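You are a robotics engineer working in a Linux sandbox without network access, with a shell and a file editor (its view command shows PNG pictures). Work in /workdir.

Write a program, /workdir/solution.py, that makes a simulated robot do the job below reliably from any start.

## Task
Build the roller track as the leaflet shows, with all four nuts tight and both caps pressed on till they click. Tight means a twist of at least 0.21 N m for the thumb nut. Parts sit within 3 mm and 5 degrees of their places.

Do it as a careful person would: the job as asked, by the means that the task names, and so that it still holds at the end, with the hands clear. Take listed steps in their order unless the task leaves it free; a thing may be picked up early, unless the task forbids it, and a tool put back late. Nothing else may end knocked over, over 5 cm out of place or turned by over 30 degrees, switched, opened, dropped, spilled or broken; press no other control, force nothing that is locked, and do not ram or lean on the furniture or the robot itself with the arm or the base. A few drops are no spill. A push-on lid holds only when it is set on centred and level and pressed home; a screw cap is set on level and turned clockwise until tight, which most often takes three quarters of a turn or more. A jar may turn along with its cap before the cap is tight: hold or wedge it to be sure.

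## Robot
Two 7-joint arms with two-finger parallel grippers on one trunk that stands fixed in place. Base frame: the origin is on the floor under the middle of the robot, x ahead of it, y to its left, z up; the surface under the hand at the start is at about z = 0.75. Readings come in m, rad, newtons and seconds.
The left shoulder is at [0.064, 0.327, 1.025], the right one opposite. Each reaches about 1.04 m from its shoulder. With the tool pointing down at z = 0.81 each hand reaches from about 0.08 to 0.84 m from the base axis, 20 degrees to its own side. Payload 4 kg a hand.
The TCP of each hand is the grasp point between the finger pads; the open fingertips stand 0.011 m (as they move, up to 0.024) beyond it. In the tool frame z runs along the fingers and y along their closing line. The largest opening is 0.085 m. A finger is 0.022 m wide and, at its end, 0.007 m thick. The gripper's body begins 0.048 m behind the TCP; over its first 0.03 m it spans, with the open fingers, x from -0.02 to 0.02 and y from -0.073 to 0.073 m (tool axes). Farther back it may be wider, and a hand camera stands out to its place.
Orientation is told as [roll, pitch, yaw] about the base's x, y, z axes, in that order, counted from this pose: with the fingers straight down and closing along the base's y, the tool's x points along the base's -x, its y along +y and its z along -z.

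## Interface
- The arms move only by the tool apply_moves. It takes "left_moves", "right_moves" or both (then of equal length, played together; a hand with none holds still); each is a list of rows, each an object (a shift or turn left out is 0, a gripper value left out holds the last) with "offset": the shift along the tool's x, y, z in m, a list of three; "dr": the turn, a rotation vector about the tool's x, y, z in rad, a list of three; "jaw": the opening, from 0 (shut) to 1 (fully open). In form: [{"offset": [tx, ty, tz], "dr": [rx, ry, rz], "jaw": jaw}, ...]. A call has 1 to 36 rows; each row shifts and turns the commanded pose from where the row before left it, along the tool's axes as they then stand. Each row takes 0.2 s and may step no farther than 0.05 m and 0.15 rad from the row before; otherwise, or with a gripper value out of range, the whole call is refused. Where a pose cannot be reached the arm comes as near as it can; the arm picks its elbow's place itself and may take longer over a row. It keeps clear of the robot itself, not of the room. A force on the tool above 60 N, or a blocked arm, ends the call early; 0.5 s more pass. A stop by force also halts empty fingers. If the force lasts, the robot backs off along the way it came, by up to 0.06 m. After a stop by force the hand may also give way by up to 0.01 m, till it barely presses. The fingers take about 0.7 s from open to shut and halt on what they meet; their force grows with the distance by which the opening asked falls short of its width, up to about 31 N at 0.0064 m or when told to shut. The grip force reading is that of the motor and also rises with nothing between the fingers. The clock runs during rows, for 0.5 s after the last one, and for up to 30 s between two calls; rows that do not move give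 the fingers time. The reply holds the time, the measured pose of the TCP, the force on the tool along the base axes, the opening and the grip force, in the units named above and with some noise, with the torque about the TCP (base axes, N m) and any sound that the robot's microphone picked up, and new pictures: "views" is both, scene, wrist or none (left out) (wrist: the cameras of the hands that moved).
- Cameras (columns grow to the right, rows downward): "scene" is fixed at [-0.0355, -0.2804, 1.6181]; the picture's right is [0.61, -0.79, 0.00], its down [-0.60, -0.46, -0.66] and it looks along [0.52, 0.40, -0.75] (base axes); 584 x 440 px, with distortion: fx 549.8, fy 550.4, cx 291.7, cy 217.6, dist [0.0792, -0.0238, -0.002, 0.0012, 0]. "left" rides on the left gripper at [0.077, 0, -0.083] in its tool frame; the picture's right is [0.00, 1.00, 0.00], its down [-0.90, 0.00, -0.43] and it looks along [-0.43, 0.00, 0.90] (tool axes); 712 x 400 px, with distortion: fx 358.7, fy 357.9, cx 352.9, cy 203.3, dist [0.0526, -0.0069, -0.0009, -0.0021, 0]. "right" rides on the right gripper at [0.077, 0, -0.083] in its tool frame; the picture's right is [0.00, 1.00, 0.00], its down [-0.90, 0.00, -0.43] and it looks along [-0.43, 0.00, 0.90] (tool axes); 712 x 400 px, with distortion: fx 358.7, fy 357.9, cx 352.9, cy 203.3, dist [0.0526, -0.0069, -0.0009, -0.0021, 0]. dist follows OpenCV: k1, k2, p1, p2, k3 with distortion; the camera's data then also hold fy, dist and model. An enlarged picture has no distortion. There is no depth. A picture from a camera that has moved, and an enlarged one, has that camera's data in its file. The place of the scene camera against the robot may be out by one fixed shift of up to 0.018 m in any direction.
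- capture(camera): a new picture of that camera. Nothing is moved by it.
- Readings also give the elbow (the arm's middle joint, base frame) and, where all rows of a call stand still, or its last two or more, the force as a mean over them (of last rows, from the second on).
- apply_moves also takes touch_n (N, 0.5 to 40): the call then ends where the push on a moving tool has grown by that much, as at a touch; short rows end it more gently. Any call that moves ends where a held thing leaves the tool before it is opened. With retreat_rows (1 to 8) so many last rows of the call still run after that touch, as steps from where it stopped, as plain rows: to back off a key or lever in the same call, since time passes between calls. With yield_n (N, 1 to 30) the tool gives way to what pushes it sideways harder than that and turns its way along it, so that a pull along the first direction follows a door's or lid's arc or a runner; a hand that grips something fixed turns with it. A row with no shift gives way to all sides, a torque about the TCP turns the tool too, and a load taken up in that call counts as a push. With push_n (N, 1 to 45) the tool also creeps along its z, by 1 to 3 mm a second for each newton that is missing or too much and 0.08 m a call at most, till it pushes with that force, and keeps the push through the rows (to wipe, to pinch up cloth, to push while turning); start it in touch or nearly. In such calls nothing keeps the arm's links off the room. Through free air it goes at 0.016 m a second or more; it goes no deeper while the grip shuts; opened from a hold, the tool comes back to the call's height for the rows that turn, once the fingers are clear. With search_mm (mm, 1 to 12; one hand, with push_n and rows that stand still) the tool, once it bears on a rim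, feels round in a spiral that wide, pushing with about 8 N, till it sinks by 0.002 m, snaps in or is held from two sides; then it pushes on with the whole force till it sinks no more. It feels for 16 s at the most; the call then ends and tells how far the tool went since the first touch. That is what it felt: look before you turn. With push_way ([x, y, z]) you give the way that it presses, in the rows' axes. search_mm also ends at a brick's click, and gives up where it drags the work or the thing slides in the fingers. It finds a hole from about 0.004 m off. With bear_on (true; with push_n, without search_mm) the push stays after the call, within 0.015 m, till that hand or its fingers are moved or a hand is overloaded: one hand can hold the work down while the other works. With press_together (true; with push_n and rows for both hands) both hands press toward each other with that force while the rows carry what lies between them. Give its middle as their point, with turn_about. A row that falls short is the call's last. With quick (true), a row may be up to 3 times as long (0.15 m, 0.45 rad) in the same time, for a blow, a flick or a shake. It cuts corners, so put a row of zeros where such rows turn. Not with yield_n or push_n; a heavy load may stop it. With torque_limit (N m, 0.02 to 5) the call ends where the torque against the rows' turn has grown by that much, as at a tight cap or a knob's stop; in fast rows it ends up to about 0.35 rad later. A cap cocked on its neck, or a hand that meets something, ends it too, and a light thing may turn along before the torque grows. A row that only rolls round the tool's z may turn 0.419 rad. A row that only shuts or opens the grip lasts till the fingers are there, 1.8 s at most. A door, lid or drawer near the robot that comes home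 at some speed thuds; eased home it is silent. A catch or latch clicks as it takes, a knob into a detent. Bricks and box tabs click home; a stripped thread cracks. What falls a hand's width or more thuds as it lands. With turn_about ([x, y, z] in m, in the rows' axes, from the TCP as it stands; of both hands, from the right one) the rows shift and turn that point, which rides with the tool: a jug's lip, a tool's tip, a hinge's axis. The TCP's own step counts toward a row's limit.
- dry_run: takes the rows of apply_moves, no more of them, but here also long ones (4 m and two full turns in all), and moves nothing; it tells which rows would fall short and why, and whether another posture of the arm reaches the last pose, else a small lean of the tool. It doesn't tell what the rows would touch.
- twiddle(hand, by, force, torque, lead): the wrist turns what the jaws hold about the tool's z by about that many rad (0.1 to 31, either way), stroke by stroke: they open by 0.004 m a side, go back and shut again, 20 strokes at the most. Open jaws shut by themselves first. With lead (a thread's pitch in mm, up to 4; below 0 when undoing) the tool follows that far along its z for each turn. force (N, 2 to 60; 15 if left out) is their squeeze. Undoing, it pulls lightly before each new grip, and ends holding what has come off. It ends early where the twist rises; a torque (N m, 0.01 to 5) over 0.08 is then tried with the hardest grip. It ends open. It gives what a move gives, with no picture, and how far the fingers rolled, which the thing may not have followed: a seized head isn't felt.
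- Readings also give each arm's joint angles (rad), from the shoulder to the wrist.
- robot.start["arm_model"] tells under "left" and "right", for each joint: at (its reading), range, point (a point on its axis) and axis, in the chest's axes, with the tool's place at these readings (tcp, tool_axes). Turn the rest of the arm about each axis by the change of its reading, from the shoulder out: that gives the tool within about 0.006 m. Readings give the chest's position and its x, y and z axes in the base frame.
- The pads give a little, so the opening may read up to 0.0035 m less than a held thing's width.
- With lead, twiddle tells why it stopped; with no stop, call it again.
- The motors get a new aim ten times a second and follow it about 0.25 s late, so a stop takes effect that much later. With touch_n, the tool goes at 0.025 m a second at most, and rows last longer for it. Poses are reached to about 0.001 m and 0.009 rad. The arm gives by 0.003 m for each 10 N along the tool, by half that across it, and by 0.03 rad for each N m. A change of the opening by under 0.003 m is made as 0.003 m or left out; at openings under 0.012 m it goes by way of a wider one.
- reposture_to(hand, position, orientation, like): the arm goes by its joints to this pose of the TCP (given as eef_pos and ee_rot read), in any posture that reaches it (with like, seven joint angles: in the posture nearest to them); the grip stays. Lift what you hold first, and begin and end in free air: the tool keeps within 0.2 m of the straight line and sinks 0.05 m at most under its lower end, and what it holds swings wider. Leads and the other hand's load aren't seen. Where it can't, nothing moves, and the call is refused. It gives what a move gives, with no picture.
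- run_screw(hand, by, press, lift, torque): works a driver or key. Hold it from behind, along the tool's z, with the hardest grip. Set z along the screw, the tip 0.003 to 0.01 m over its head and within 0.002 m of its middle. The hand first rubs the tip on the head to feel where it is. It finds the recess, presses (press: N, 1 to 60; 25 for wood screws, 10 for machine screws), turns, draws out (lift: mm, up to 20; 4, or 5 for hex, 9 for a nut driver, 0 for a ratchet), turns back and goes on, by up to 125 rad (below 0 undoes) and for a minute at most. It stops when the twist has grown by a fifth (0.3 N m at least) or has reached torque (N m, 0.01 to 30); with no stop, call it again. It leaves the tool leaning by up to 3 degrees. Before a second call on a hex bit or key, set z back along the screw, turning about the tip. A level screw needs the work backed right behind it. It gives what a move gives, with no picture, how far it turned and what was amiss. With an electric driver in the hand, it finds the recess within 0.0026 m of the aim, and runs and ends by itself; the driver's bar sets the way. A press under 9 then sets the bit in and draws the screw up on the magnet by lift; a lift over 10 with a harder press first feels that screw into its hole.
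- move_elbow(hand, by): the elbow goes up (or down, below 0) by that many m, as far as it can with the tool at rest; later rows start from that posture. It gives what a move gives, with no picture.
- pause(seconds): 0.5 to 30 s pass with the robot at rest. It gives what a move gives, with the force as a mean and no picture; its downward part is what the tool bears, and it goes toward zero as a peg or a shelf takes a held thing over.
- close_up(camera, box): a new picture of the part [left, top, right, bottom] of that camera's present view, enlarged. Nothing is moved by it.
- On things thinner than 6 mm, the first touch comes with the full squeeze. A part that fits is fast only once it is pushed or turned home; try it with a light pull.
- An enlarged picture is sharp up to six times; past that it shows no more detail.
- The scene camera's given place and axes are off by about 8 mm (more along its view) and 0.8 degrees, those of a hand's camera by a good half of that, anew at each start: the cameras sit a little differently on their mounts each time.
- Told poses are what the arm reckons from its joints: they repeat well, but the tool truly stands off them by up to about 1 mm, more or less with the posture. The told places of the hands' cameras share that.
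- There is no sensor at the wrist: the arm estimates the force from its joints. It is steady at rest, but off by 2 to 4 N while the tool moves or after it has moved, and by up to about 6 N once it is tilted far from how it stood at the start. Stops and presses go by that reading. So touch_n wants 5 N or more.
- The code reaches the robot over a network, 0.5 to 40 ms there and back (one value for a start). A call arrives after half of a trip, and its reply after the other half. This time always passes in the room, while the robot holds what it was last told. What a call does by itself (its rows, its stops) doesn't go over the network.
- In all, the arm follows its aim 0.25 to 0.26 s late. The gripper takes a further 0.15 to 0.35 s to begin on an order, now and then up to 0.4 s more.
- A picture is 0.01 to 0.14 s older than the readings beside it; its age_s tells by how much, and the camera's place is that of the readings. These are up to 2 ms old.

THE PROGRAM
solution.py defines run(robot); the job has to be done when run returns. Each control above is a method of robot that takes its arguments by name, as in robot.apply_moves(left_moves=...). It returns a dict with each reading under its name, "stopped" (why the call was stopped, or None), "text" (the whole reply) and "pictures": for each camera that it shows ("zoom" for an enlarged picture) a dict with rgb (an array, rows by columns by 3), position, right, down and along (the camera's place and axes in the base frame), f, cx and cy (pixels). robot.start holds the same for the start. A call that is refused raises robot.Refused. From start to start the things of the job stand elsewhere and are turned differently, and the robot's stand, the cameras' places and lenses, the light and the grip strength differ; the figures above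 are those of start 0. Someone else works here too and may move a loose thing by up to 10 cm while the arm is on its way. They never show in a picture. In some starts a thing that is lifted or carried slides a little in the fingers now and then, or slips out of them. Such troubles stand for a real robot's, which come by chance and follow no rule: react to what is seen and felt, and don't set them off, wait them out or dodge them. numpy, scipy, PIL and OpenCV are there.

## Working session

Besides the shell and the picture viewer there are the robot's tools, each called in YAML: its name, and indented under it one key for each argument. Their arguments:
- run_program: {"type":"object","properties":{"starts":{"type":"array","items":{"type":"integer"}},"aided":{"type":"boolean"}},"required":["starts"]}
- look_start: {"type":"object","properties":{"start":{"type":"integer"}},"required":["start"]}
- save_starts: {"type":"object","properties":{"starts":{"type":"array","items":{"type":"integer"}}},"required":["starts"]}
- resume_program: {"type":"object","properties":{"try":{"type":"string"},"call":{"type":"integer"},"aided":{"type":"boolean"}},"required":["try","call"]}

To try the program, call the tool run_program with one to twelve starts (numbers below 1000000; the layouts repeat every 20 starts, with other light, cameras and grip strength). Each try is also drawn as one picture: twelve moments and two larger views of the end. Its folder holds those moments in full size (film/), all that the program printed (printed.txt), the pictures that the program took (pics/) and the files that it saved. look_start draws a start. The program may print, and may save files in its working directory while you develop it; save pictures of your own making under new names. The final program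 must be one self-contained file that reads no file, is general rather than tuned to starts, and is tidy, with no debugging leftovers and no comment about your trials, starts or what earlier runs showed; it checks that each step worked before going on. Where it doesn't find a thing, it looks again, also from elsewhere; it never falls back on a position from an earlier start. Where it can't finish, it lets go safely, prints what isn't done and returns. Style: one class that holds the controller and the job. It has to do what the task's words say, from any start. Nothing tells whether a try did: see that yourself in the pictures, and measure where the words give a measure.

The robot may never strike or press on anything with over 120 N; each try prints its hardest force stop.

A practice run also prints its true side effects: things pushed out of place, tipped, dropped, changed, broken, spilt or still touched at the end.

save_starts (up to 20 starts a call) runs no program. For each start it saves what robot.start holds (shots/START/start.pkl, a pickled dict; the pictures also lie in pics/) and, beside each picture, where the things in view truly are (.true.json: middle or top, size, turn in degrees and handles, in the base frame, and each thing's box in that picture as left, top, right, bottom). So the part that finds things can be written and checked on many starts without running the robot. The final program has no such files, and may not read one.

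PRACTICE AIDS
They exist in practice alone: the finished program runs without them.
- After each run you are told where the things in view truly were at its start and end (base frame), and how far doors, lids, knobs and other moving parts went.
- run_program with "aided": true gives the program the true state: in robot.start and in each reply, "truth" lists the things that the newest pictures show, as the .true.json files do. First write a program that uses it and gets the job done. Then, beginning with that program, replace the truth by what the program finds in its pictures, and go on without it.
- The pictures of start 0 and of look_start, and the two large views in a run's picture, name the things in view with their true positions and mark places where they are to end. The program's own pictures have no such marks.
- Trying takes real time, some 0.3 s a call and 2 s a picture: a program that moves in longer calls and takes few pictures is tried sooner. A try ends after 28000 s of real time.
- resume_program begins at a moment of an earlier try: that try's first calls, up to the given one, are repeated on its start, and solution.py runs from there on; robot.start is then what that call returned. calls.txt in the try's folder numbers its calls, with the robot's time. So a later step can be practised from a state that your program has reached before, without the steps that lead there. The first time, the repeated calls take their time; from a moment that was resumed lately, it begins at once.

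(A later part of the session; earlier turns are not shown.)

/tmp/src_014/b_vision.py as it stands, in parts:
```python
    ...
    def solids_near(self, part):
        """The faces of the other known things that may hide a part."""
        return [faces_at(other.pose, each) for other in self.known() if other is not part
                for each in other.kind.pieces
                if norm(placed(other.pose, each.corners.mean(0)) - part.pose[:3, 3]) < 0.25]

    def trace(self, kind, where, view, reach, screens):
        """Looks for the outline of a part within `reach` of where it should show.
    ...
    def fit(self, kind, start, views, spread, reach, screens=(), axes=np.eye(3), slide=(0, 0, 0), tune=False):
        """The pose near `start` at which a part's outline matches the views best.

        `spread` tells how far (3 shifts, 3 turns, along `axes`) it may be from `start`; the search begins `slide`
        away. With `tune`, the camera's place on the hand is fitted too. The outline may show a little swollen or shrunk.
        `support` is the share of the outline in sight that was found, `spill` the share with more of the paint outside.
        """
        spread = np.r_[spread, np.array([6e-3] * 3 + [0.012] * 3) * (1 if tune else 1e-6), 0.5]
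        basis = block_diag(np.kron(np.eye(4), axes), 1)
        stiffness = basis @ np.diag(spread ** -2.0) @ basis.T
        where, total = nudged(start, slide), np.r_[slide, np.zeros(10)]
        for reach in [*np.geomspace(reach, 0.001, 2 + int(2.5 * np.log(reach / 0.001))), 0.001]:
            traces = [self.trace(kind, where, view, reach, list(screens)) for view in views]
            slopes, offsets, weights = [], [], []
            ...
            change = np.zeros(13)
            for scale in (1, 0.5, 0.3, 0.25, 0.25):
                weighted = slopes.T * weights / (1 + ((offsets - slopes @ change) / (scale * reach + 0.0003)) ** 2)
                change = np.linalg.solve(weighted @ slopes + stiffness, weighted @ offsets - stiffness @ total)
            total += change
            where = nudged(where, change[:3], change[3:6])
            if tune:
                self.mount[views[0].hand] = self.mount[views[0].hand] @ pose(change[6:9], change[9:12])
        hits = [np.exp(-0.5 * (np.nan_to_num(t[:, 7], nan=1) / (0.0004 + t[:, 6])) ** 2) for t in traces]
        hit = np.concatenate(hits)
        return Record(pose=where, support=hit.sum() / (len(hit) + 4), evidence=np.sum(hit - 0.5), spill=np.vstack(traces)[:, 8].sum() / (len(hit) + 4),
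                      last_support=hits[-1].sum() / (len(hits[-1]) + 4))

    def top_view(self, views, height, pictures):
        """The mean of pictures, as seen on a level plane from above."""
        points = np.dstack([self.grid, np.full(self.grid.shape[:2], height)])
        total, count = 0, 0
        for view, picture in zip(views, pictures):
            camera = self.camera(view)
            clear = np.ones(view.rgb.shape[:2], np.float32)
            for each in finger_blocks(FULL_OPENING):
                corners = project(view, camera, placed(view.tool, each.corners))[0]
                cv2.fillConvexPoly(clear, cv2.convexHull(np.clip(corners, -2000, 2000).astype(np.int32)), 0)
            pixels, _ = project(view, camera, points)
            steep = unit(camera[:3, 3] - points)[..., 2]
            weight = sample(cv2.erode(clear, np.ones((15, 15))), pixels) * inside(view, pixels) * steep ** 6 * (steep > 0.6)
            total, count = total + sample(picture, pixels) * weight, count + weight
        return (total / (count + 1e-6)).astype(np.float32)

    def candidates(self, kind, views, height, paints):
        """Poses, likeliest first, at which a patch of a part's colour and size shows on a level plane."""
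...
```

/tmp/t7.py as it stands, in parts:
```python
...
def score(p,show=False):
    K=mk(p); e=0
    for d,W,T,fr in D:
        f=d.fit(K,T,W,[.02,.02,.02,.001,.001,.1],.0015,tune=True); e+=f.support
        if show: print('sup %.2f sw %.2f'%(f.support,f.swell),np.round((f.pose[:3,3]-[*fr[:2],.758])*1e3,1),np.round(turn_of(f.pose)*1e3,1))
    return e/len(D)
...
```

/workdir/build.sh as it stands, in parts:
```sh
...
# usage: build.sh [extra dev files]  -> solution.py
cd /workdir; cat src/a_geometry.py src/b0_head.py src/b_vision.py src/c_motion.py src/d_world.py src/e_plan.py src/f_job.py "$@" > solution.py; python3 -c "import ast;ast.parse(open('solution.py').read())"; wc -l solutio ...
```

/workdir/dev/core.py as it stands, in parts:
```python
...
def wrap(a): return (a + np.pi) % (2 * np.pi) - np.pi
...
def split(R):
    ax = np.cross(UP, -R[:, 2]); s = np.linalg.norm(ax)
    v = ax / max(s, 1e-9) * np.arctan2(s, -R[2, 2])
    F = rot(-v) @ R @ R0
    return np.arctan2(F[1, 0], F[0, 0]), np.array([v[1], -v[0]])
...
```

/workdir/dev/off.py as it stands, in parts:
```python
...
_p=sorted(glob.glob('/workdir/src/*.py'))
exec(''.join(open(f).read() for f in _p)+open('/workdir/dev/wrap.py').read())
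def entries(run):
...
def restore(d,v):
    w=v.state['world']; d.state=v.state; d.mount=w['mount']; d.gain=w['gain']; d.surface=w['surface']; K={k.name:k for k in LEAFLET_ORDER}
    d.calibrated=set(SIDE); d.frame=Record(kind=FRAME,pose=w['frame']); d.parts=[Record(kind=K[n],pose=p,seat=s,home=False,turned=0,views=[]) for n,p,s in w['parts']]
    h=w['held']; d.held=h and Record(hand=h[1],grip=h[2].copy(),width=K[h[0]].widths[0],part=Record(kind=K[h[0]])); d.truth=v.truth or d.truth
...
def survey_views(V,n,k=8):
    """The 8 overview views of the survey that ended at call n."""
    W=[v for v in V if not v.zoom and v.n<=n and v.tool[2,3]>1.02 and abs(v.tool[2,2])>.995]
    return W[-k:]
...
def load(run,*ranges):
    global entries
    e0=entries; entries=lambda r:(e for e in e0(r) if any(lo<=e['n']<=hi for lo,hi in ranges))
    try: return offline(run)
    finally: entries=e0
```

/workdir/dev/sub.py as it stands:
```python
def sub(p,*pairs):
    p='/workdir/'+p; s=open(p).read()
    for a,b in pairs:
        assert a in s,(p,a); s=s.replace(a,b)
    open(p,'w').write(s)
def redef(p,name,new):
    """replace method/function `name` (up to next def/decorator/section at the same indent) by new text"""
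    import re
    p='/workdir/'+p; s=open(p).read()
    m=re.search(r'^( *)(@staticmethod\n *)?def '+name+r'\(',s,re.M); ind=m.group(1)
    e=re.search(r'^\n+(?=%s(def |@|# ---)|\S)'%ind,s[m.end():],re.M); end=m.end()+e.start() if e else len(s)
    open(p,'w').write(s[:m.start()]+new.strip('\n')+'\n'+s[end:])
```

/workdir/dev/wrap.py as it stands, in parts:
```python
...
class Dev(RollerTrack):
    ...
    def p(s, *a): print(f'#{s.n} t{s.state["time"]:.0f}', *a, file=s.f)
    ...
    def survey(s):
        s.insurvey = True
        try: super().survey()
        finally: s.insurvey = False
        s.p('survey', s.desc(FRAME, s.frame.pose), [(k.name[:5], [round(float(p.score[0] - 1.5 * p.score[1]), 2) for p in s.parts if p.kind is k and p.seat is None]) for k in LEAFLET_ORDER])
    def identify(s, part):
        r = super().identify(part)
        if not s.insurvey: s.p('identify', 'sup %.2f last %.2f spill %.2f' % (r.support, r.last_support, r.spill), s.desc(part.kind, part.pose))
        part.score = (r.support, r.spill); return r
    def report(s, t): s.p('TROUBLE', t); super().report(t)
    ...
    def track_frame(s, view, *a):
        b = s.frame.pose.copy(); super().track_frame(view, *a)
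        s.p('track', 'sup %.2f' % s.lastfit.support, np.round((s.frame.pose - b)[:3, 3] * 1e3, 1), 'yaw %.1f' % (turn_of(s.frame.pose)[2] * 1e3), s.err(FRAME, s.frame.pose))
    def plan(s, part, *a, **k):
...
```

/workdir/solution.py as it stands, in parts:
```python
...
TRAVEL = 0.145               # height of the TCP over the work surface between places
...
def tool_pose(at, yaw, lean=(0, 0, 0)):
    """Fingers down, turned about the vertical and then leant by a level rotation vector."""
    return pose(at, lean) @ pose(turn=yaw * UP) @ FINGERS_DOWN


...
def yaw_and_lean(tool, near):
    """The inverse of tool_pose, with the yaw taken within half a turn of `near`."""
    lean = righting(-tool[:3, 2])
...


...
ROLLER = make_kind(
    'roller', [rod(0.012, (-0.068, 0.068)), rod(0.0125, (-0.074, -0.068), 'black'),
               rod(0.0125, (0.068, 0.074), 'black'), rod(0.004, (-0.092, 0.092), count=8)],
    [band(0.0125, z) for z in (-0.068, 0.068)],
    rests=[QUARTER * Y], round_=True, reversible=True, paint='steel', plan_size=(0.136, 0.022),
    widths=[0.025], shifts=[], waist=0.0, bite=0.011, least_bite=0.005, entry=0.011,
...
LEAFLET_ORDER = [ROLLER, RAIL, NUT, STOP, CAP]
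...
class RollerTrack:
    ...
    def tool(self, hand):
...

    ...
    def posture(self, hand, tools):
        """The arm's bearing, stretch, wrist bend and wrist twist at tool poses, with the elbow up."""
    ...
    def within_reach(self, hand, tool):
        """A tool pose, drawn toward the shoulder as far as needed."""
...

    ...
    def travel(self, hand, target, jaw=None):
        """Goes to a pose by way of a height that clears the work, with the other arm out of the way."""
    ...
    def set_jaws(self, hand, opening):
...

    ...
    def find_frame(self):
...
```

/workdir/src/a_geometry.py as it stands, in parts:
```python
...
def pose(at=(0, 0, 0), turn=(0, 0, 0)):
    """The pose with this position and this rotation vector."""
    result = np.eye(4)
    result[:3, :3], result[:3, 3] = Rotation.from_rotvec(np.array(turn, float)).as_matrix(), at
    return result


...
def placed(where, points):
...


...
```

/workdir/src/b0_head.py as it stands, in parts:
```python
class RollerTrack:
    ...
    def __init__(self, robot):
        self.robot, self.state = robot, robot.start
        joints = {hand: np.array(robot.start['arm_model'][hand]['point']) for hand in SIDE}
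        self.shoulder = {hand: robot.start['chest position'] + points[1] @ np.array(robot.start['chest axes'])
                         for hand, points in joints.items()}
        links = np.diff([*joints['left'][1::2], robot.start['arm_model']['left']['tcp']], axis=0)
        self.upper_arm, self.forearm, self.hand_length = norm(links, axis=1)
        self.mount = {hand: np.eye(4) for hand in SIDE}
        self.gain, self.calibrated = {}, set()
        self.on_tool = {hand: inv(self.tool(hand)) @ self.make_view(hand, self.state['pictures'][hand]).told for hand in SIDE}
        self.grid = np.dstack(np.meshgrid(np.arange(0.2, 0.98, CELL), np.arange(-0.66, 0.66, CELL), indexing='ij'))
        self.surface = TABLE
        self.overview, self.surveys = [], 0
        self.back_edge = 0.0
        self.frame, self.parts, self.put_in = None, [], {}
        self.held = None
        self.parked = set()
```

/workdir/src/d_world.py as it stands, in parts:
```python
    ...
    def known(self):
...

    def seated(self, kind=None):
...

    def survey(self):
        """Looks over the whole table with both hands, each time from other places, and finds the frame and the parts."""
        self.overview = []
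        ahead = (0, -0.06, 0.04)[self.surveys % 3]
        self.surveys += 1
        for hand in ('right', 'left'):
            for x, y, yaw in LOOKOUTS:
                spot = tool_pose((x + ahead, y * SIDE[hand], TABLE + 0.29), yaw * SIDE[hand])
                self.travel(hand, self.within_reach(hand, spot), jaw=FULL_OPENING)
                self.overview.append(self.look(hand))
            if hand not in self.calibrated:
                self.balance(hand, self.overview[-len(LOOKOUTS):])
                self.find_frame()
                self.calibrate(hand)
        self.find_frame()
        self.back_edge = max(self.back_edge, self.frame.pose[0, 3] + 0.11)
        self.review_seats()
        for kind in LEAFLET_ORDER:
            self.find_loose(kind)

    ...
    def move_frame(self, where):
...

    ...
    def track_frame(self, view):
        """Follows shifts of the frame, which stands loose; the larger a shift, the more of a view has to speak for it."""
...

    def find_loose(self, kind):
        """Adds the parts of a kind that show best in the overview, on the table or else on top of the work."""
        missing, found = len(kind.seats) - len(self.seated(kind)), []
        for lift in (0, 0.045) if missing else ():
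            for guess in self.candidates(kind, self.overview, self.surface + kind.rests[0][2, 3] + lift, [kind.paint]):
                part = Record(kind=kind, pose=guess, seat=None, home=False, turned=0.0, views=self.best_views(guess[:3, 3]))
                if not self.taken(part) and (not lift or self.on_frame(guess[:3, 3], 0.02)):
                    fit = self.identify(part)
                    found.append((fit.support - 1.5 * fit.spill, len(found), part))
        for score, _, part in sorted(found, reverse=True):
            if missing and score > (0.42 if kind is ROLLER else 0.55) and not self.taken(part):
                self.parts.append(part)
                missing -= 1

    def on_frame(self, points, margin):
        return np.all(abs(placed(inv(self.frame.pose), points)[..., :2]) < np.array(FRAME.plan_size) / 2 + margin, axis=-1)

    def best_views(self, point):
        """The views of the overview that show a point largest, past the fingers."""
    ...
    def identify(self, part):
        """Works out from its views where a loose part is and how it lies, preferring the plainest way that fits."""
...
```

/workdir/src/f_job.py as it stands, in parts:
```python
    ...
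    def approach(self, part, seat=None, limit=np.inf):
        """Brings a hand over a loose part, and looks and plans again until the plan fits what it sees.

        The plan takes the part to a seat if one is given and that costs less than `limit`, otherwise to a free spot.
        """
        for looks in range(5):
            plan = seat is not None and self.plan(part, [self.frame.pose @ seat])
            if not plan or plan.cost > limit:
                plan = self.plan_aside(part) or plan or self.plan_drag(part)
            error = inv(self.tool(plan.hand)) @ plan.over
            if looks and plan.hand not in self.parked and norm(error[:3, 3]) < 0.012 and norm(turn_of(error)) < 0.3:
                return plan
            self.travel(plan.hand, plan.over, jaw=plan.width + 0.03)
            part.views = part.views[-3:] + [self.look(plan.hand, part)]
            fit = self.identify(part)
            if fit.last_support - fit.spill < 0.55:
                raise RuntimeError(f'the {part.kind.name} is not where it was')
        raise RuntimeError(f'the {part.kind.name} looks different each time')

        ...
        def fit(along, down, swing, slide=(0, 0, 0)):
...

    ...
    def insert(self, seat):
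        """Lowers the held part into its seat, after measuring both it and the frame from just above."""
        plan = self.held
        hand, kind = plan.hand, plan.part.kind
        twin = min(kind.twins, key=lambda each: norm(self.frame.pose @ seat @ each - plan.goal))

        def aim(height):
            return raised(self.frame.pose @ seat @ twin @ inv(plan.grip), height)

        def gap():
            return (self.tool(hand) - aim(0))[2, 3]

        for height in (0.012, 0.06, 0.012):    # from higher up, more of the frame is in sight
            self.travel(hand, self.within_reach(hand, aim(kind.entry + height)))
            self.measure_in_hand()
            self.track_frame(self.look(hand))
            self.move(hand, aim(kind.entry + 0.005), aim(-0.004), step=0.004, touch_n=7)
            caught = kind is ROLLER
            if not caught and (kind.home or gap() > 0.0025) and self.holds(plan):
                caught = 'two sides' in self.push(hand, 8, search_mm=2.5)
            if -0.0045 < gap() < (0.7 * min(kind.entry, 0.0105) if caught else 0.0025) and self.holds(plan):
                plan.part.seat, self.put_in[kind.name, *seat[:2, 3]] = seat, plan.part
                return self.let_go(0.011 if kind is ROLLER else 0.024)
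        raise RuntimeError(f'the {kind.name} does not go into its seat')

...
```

```bash
cd /workdir; while pgrep -f x5.py >/dev/null; do sleep 5; done; tail -1 /tmp/x5.out; cat > /tmp/y2.py <<'E'
import pickle,numpy as np
C=pickle.load(open('/tmp/cands.pkl','rb'))
def per(p,w=1.5): return (p[:,0]-w*p[:,1])/(p[:,2]+4)
rules={'old':lambda c:c[5]-1.5*c[6],
 'median':lambda c:np.median(per(c[7])),
 'med+prior':lambda c:np.median(np.r_[per(c[7]),.3]),
 'top2':lambda c:np.sort(np.r_[per(c[7]),.2,.2])[-2:].mean(),
 'top3':lambda c:np.sort(np.r_[per(c[7]),.3,.3,.3])[-3:].mean(),
 'second':lambda c:np.sort(np.r_[per(c[7]),.0,.0])[-2]}
for k in ('roller','thumb nut','cap'):
    K=[c for c in C if c[2]==k]; T=[c for c in K if c[4]<.012]; F=[c for c in K if c[4]>.025]
    print(k,len(T),len(F),'views of true',np.bincount([len(c[7]) for c in T]))
    for n,r in rules.items():
        print('  %-10s'%n,'true',np.sort([r(c) for c in T])[:7].round(2),'false',np.sort([r(c) for c in F])[::-1][:7].round(2))
E
python3 /tmp/y2.py
```

```text
014_start58 1206 12 1304
roller 94 147 views of true [ 0  0  5 10 79]
  old        true [0.52 0.58 0.59 0.6  0.6  0.61 0.61] false [0.57 0.53 0.39 0.33 0.32 0.32 0.31]
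  median     true [0.51 0.51 0.52 0.58 0.59 0.59 0.6 ] false [0.57 0.52 0.36 0.31 0.3  0.28 0.27]
  med+prior  true [0.44 0.45 0.45 0.49 0.49 0.54 0.55] false [0.43 0.41 0.3  0.3  0.3  0.3  0.3 ]
  top2       true [0.6  0.6  0.6  0.62 0.62 0.63 0.63] false [0.45 0.44 0.4  0.38 0.36 0.36 0.36]
  top3       true [0.5  0.52 0.52 0.54 0.56 0.56 0.57] false [0.43 0.43 0.39 0.37 0.37 0.36 0.35]
  second     true [0.45 0.49 0.51 0.55 0.58 0.59 0.59] false [0.35 0.31 0.3  0.3  0.27 0.26 0.25]
thumb nut 139 406 views of true [  0   0   9  22 108]
  old        true [0.52 0.56 0.66 0.69 0.7  0.71 0.71] false [0.64 0.63 0.6  0.57 0.55 0.55 0.54]
  median     true [0.47 0.52 0.64 0.65 0.65 0.67 0.69] false [0.63 0.62 0.59 0.56 0.56 0.54 0.53]
  med+prior  true [0.43 0.47 0.58 0.62 0.62 0.63 0.64] false [0.61 0.5  0.49 0.48 0.47 0.46 0.46]
  top2       true [0.52 0.64 0.65 0.67 0.68 0.69 0.71] false [0.62 0.56 0.53 0.51 0.51 0.51 0.51]
  top3       true [0.45 0.54 0.55 0.56 0.57 0.57 0.63] false [0.51 0.49 0.48 0.48 0.47 0.45 0.44]
  second     true [0.47 0.5  0.62 0.63 0.64 0.64 0.65] false [0.61 0.5  0.5  0.49 0.48 0.47 0.47]
cap 80 436 views of true [ 0  0  1 10 69]
  old        true [0.27 0.28 0.34 0.4  0.4  0.68 0.69] false [0.82 0.8  0.79 0.76 0.75 0.75 0.75]
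  median     true [0.44 0.44 0.45 0.45 0.52 0.69 0.71] false [0.8  0.77 0.76 0.75 0.75 0.75 0.73]
  med+prior  true [0.3  0.32 0.37 0.38 0.46 0.69 0.69] false [0.75 0.74 0.71 0.65 0.64 0.6  0.55]
  top2       true [0.59 0.6  0.6  0.64 0.65 0.74 0.75] false [0.79 0.75 0.73 0.71 0.67 0.64 0.64]
  top3       true [0.52 0.53 0.53 0.53 0.55 0.62 0.72] false [0.78 0.69 0.65 0.64 0.6  0.58 0.53]
  second     true [0.49 0.51 0.57 0.58 0.61 0.7  0.73] false [0.79 0.75 0.71 0.69 0.66 0.64 0.6 ]
```

```bash
cd /workdir; cat >> /tmp/y2.py <<'E'
r=rules['top3']
for k in ('thumb nut','cap'):
    K=[c for c in C if c[2]==k]
    for c in sorted([c for c in K if c[4]>.025],key=r)[::-1][:11 if k=='cap' else 3]: print('F',k,c[0][-2:],c[1],c[3].round(3),'e %.3f'%c[4],per(c[7]).round(2),c[7][:,2].astype(int))
    for c in sorted([c for c in K if c[4]<.012],key=r)[:5]: print('T',k,c[0][-2:],c[1],c[3].round(3),per(c[7]).round(2),per(c[7],0).round(2))
E
python3 /tmp/y2.py | tail -24
```

```text
F thumb nut 58 55 [0.149 0.504 0.002] e 0.788 [0.62 0.61] [52 48]
F thumb nut 57 55 [ 0.15   0.506 -0.002] e 0.668 [0.44 0.44 0.58] [53 50 50]
F thumb nut 48 339 [ 0.148  0.511 -0.005] e 0.466 [0.46 0.31 0.38 0.59] [51 51 52 52]
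T thumb nut 47 55 [-0.229 -0.183  0.002] [0.47 0.57] [0.73 0.68]
T thumb nut 58 149 [ 0.12  -0.292  0.005] [0.64 0.67] [0.75 0.67]
T thumb nut 44 55 [ 0.15  -0.147 -0.   ] [0.63 0.71] [0.81 0.81]
T thumb nut 58 845 [ 0.121 -0.291  0.003] [0.67 0.7 ] [0.81 0.7 ]
T thumb nut 50 55 [-0.092 -0.414 -0.003] [0.78 0.43 0.5  0.31] [0.83 0.58 0.55 0.35]
F cap 47 55 [0.106 0.502 0.004] e 0.736 [0.8  0.74 0.79 0.41] [22 23 23 80]
F cap 48 55 [ 0.107  0.506 -0.001] e 0.836 [0.65 0.74 0.69 0.48] [24 23 28 80]
F cap 44 307 [0.046 0.152 0.019] e 0.425 [0.68 0.32 0.6  0.66] [11  7  6 12]
F cap 56 55 [0.104 0.484 0.003] e 0.782 [0.64 0.64 0.63 0.65] [35 36 35 68]
F cap 57 55 [0.107 0.5   0.004] e 0.750 [0.76 0.75] [22 23]
F cap 47 400 [0.106 0.502 0.004] e 0.694 [0.74 0.71] [23 23]
F cap 48 224 [ 0.106  0.503 -0.   ] e 0.834 [0.47 0.52 0.6 ] [83 74 78]
F cap 51 55 [0.105 0.502 0.002] e 0.808 [0.07 0.69 0.11 0.6 ] [35 23 77 23]
F cap 44 363 [0.149 0.49  0.004] e 0.758 [0.59 0.46 0.51] [38 23 35]
F cap 47 400 [0.044 0.49  0.01 ] e 0.682 [0.44 0.44 0.52 0.56] [68 71 75 76]
F cap 48 339 [0.105 0.502 0.002] e 0.832 [0.48 0.52 0.32 0.5 ] [85 84 82 84]
T cap 58 972 [ 0.173 -0.145  0.001] [ 0.38 -0.01  0.69  0.49] [0.66 0.53 0.69 0.65]
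T cap 58 1206 [ 0.173 -0.145  0.   ] [ 0.37 -0.22  0.69  0.51] [0.72 0.39 0.69 0.66]
T cap 58 55 [ 0.135 -0.144  0.001] [ 0.29 -0.31  0.61  0.69] [0.69 0.34 0.64 0.83]
T cap 58 265 [ 0.135 -0.144  0.001] [ 0.32 -0.35  0.57  0.71] [0.7  0.32 0.6  0.86]
T cap 58 207 [ 0.136 -0.144 -0.001] [ 0.46 -0.08  0.62  0.58] [0.77 0.48 0.62 0.8 ]
```

```bash
cd /workdir; cat > /tmp/y3.py <<'E'
import pickle,numpy as np
C=[c for c in pickle.load(open('/tmp/cands.pkl','rb')) if c[3][1]<.42]
for w,dmp,top,pad in ((1.5,8,3,.3),(1,8,3,.3),(1,8,2,.2),(1,12,3,.3),(1,12,2,.2)):
  print(w,dmp,top)
  r=lambda c:np.sort(np.r_[(c[7][:,0]-w*c[7][:,1])/(c[7][:,2]+dmp),[pad]*3])[-top:].mean()
  for k in ('roller','thumb nut','cap'):
    K=[c for c in C if c[2]==k]; T=[c for c in K if c[4]<.012]; F=[c for c in K if c[4]>.025]
    print('  %-10s'%k,'true',np.sort([r(c) for c in T])[:6].round(2),'false',np.sort([r(c) for c in F])[::-1][:6].round(2))
E
python3 /tmp/y3.py
```

```text
1.5 8 3
  roller     true [0.47 0.49 0.5  0.5  0.53 0.53] false [0.41 0.4  0.35 0.34 0.34 0.33]
  thumb nut  true [0.4  0.5  0.52 0.52 0.52 0.54] false [0.43 0.36 0.36 0.35 0.34 0.34]
  cap        true [0.49 0.5  0.5  0.5  0.52 0.59] false [0.5  0.45 0.41 0.41 0.4  0.4 ]
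1 8 3
  roller     true [0.49 0.51 0.52 0.53 0.55 0.56] false [0.41 0.4  0.36 0.35 0.35 0.34]
  thumb nut  true [0.43 0.52 0.54 0.54 0.55 0.58] false [0.43 0.39 0.37 0.36 0.36 0.35]
  cap        true [0.54 0.55 0.55 0.56 0.58 0.59] false [0.52 0.5  0.46 0.46 0.46 0.46]
1 8 2
  roller     true [0.59 0.59 0.59 0.59 0.62 0.62] false [0.42 0.41 0.36 0.34 0.34 0.32]
  thumb nut  true [0.5  0.6  0.62 0.66 0.66 0.67] false [0.44 0.42 0.35 0.35 0.35 0.34]
  cap        true [0.59 0.59 0.6  0.62 0.63 0.7 ] false [0.54 0.53 0.49 0.49 0.48 0.48]
1 12 3
  roller     true [0.47 0.49 0.49 0.49 0.52 0.53] false [0.39 0.38 0.34 0.34 0.34 0.33]
  thumb nut  true [0.39 0.49 0.51 0.51 0.51 0.54] false [0.41 0.37 0.36 0.35 0.34 0.33]
  cap        true [0.52 0.52 0.52 0.53 0.55 0.57] false [0.49 0.44 0.44 0.44 0.44 0.43]
1 12 2
  roller     true [0.55 0.55 0.56 0.56 0.58 0.58] false [0.39 0.38 0.33 0.31 0.31 0.31]
  thumb nut  true [0.44 0.55 0.58 0.6  0.61 0.62] false [0.42 0.39 0.34 0.33 0.32 0.32]
  cap        true [0.56 0.57 0.57 0.58 0.58 0.67] false [0.51 0.47 0.46 0.46 0.45 0.45]
```

```bash
cd /workdir; cat > /tmp/e7.py <<'E'
exec(open('/workdir/dev/sub.py').read())
s=open('src/b_vision.py').read(); a=s.index("        hits = [np.exp(-0.5"); b=s.index("    def top_view")
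s=s[:a]+'''        found = np.array([np.exp(-0.5 * (np.nan_to_num(t[:, 7], nan=1) / (0.0004 + t[:, 6])) ** 2).sum() for t in traces])
        spilt, sought = np.array([(t[:, 8].sum(), len(t)) for t in traces]).T
        return Record(pose=where, support=found.sum() / (sought.sum() + 4), evidence=np.sum(found - sought / 2),
                      scores=(found - spilt) / (sought + 8))

'''+s[b:]
s=s.replace("`support` is the share of the outline in sight that was found, `spill` the share with more of the paint outside.",
 "`support` is the share of the outline in sight that was found; `scores` tells it view by view, less the share\n        that has more of the paint outside.")
open('src/b_vision.py','w').write(s)
redef('src/d_world.py','find_loose','''    def find_loose(self, kind):
        """Adds the parts of a kind that show best in the overview, on the table or else on top of the work."""
        missing, found = len(kind.seats) - len(self.seated(kind)), []
        for lift in (0, 0.045) if missing else ():
            for guess in self.candidates(kind, self.overview, self.surface + kind.rests[0][2, 3] + lift, [kind.paint]):
                part = Record(kind=kind, pose=guess, seat=None, home=False, turned=0.0, views=self.best_views(guess[:3, 3]))
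                if not self.out_of_question(part) and (not lift or self.on_frame(guess[:3, 3], 0.02)):
                    part.score = np.sort([0.2, *self.identify(part).scores])[-2:].mean()    # glare may spoil some views
                    found += [part] * (part.score > 0.44)
        for part in sorted(found, key=lambda each: 0.1 * self.doubts(each) - each.score):
            if missing and not self.out_of_question(part):
                self.parts.append(part)
                missing -= 1

    def doubts(self, part):
        """How often a close look has failed to show a part at this place."""
        return sum(norm(spot - part.pose[:3, 3]) < 0.02 for spot in self.misses)
''')
redef('src/d_world.py','taken','''    def out_of_question(self, part):
        """Whether a place is off the table's height, beyond the rollers' rack, or filled by something that is known."""
        middle = part.pose[:3, 3]
        _, along, height = placed(inv(self.frame.pose), middle)
        return not part.views or not -0.008 < height < 0.11 or along > 0.43 or any(
            np.all(faces[:, :3] @ middle - faces[:, 3] < 0.003) for faces in self.solids_near(part))
''')
sub('src/d_world.py',("found += [part] * (part.score > 0.44)\n","found.append(part)\n"),("if missing and not self.out_of_question(part):","if missing and part.score > 0.44 and not self.out_of_question(part):"))
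sub('src/f_job.py',('''            fit = self.identify(part)
            if fit.last_support - fit.spill < 0.55:
''','''            spot, needed = part.pose[:3, 3], 0.25 if self.doubts(part) else 0.45
            if self.identify(part).scores[-1] < needed:
                self.misses.append(spot)
'''))
sub('src/a_geometry.py',("self.overview, self.surveys = [], 0","self.overview, self.surveys, self.misses = [], 0, []"))
sub('dev/wrap.py',("round(float(p.score[0] - 1.5 * p.score[1]), 2)","round(float(p.score), 2)"),("'sup %.2f last %.2f spill %.2f' % (r.support, r.last_support, r.spill)","'sup %.2f' % r.support, r.scores.round(2)"),("part.score = (r.support, r.spill); return r","return r"),
 ("b = s.frame.pose.copy(); super().track_frame(view, *a)\n        s.p('track', 'sup %.2f' % s.lastfit.support,","b = s.frame.pose.copy(); s.fits = []; super().track_frame(view, *a)\n        s.p('track', 'sup %.2f' % max(f.support for f in s.fits),"))
E
python3 /tmp/e7.py; ./build.sh dev/wrap.py; grep -n "taken\|last_support\|spill" src/*.py
cat > /tmp/y4.py <<'E'
exec(open('/workdir/dev/off.py').read())
import collections
# tracking, chained as in a run, old log values against new
for run in sys.argv[1:]:
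    L={int(l.split()[0][1:]):l for l in open(f'/workdir/runs/{run}/trace.txt') if ' track ' in l}
    S=[int(l.split()[0][1:]) for l in open(f'/workdir/runs/{run}/trace.txt') if ' survey ' in l]
    ns=sorted(L)[:45]; d,V=load(run,*[(n,n) for n in ns]); d.p=lambda *a:None; F=None; last=0; E=[];O=[];pick=[]
    for v in V:
        restore(d,v)
        if F is not None and not any(last<s<v.n for s in S): d.move_frame(F)
        d.track_frame(v); F=d.frame.pose; last=v.n
        t=[t for t in d.truth if t['name']=='track frame']; m=re.search(r'err \[(.*?)\]',L[v.n])
        if t and m: E.append((F[:2,3]-t[0]['centre'][:2])*1e3); O.append(np.array(m[1].split(),float)[:2]); pick.append(np.argmax([f.evidence-x for f,x in zip(d.fits,(0,8,20))]))
    E=np.array(E);O=np.array(O); print(run,'old',O.mean(0).round(1),O.std(0).round(2),abs(O).max(0),'new',E.mean(0).round(1),E.std(0).round(2),abs(E).max(0).round(1),np.bincount(pick),flush=True)
E
(python3 /tmp/y4.py 014_start58 014_start48 014_start45 014_start50 & python3 /tmp/y4.py 014_start47 014_start51 014_start44 012_start35; wait) 2>&1 | cut -c1-200
```

```text
1324 solution.py
src/a_geometry.py:86:    """The inverse of tool_pose, with the yaw taken within half a turn of `near`."""
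src/e_plan.py:102:        A `lane` of that half width, from the frame to the robot, counts as taken.
014_start58 old [ 1.4 -4.8] [0.38 1.57] [1.9 6. ] new [ 1.1 -1.2] [0.28 1.06] [1.6 5.1] [45]
014_start47 old [-0.8 -0.1] [0.26 0.59] [1.2 1.4] new [-0.7 -0.1] [0.15 0.51] [1.  0.9] [38]
014_start48 old [-0.7 -0.3] [0.68 0.77] [2.1 2.1] new [-0.7 -0.1] [0.3 0.7] [1.3 1.7] [41]
014_start51 old [-0.4  0.8] [0.51 0.38] [1.4 2. ] new [-0.6  0.8] [0.48 0.32] [1.3 1.8] [38]
014_start45 old [0.5 0.3] [0.34 0.37] [1.4 1. ] new [0.5 0.4] [0.14 0.26] [1.  0.9] [38]
014_start44 old [-0.2  0.4] [0.37 0.39] [0.9 1.5] new [-0.3  0.3] [0.23 0.33] [0.7 0.9] [38]
014_start50 old [ 0.5 -0.6] [0.61 0.73] [1.7 2.3] new [ 0.4 -0.6] [0.62 0.69] [1.3 2.1] [38]
012_start35 old [-0.9  0.3] [0.49 0.35] [1.6 1.1] new [-0.8  0.4] [0.36 0.33] [1.3 0.9] [42]Traceback (most recent call last):
  File "/tmp/e7.py", line 44, in <module>
    sub('src/a_geometry.py',("self.overview, self.surveys = [], 0","self.overview, self.surveys, self.misses = [], 0, []"))
    ~~~^^^^^^^^^^^^^^^^^^^^^^^^^^^^^^^^^^^^^^^^^^^^^^^^^^^^^^^^^^^^^^^^^^^^^^^^^^^^^^^^^^^^^^^^^^^^^^^^^^^^^^^^^^^^^^^^^^^^
  File "<string>", line 4, in sub
AssertionError: ('/workdir/src/a_geometry.py', 'self.overview, self.surveys = [], 0')
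```

```bash
cd /workdir; python3 - <<'E'
s=open('/tmp/e7.py').read(); i=s.index("sub('src/a_geometry.py'")
exec("exec(open('/workdir/dev/sub.py').read())\n"+s[i:].replace('a_geometry','b0_head'))
E
./build.sh dev/wrap.py; sed -i 's/; pick.append(.*$/; pick.append(0); print(v.n,v.state["world"]["held"] and v.state["world"]["held"][0][-5:],E[-1].round(1),end="; ") if len(E)<22 else 0/' /tmp/y4.py; (python3 /tmp/y4.py 014_start58 & python3 /tmp/y4.py 014_start50 > /tmp/o; wait; cat /tmp/o) | sed 's/  */ /g'
```

```text
1324 solution.py
67 oller [ 0.4 -0.8]; 72 None [ 0.4 -0.7]; 85 oller [ 0.9 -0.1]; 90 None [ 0.6 -0.5]; 103 oller [ 0.8 -0.4]; 107 oller [ 0.9 -0.5]; 111 oller [ 1. -0.5]; 161 oller [ 0.7 -0.8]; 165 oller [ 1. -0.7]; 169 oller [ 1.2 -0.6]; 219 oller [ 1.1 -0.9]; 223 oller [ 1.2 -0.8]; 227 oller [ 1.2 -0.7]; 277 oller [ 0.9 -1. ]; 281 oller [ 1.2 -0.9]; 285 oller [ 1.2 -0.7]; 335 oller [ 0.9 -0.8]; 339 oller [ 1.1 -0.7]; 343 oller [ 1.1 -0.6]; 393 oller [ 0.6 -1.2]; 397 oller [ 1. -1.2]; 014_start58 old [ 1.4 -4.8] [0.38 1.57] [1.9 6. ] new [ 1.1 -1.2] [0.28 1.06] [1.6 5.1] [45]
67 oller [0.6 0.1]; 72 None [1. 0.2]; 85 oller [0.6 0.5]; 90 None [0.4 1.1]; 103 oller [0.1 0.8]; 108 None [0. 0.1]; 121 oller [ 0.3 -0.1]; 126 None [-0.3 -0.3]; 139 oller [-0.4 -0. ]; 144 None [-0.4 -0.4]; 157 oller [-0.5 -0.3]; 162 None [-0.8 -0.5]; 175 rail [-0.8 -0.5]; 181 None [-0.3 -0.5]; 194 rail [-0.3 -0.5]; 199 None [-0.3 -0.5]; 212 b nut [-0.3 -0.7]; 218 None [-0. -0.5]; 231 b nut [-0. -0.5]; 237 None [-0. -0.5]; 250 b nut [-0.1 -1.1]; 014_start50 old [ 0.5 -0.6] [0.61 0.73] [1.7 2.3] new [ 0.4 -0.6] [0.62 0.69] [1.3 2.1] [38]
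```

```bash
cd /workdir; python3 - <<'E'
exec(open('/workdir/dev/sub.py').read())
sub('src/f_job.py',("for height in (0.012, 0.06, 0.012):    # from higher up, more of the frame is in sight","for height in (0.06 if kind is ROLLER else 0.012, 0.06, 0.012):    # from higher up, more of the frame shows"))
E
cat > dev/inject.py <<'E'

import os
START = int(os.getcwd().split('start')[-1].split('_')[0]) if 'start' in os.getcwd() else -1
DROPS = {62: [('thumb nut', 3, .85), ('cap', 1, .5)], 64: [('end stop', 1, .5), ('cap', 2, .9)], 66: [('thumb nut', 1, .6), ('end stop', 1, .9)],
         60: [('roller', 2, .3), ('guide rail', 1, .5)], 61: [('roller', 1, .8)], 73: [('roller', 5, .7)], 72: [('guide rail', 2, .6), ('thumb nut', 4, .7)],
         75: [('roller', 6, .05), ('guide rail', 1, .9)]}.get(START, [])
DRAGS = {67: ['end stop']}.get(START, [])
class Dev(Dev):
    def insert(s, seat):
        k = s.held.part.kind; h = s.held.hand
        for d in DROPS:
            if d[0] == k.name and d[1] == len(s.seated(k)) + 1:
                DROPS.remove(d); now = s.tool(h); goal = s.held.goal @ inv(s.held.grip); f = d[2]
                a = np.hstack([now[:3, 3], *yaw_and_lean(now, s.posture(h, now).bearing + s.posture(h, now).twist)]); b = np.hstack([goal[:3, 3], *yaw_and_lean(goal, s.posture(h, goal).bearing + s.posture(h, goal).twist)])
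                c = a + f * (b - a); c[2] = s.surface + (TRAVEL if f > .1 else .09)
                s.travel(h, s.within_reach(h, tool_pose(c[:3], c[3], c[4:]))); s.set_jaws(h, .06); s.set_jaws(h, 0)
                raise RuntimeError(f'INJECTED drop of {k.name}')
        super().insert(seat)
    def approach(s, part, *a):
        if part.kind.name in DRAGS:
            DRAGS.remove(part.kind.name); s.plan = s.plan_aside = lambda *a, **k: None
            try: return super().approach(part, *a)
            finally: del s.plan, s.plan_aside
        return super().approach(part, *a)
E
./build.sh dev/wrap.py dev/inject.py; python3 -m pyflakes solution.py 2>/dev/null | head; cat > /tmp/y5.py <<'E'
exec(open('/workdir/dev/off.py').read())
for run,n in (('014_start58',1206),('014_start47',400),('014_start44',307)):
    d,V=load(run,(n-34,n)); W=survey_views(V,n,12); restore(d,W[-1]); d.overview=W; d.find_frame(); d.parts=[p for p in d.parts if p.seat is not None]; d.insurvey=True
    for k in LEAFLET_ORDER: d.find_loose(k)
    print(run,[(p.kind.name,p.pose[:2,3].round(3).tolist(),round(float(p.score),2)) for p in d.parts if p.seat is None])
E
python3 /tmp/y5.py
```

```text
1348 solution.py
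014_start58 [('cap', [0.746, -0.07], 0.59)]
014_start47 [('cap', [0.58, -0.166], 0.78), ('cap', [0.44, -0.366], 0.74)]
014_start44 [('thumb nut', [0.786, -0.444], 0.82), ('thumb nut', [0.814, -0.384], 0.79), ('thumb nut', [0.497, -0.353], 0.77), ('thumb nut', [0.859, -0.222], 0.71), ('end stop', [0.605, -0.303], 0.89), ('cap', [0.726, -0.339], 0.77), ('cap', [0.643, -0.415], 0.75)]
```

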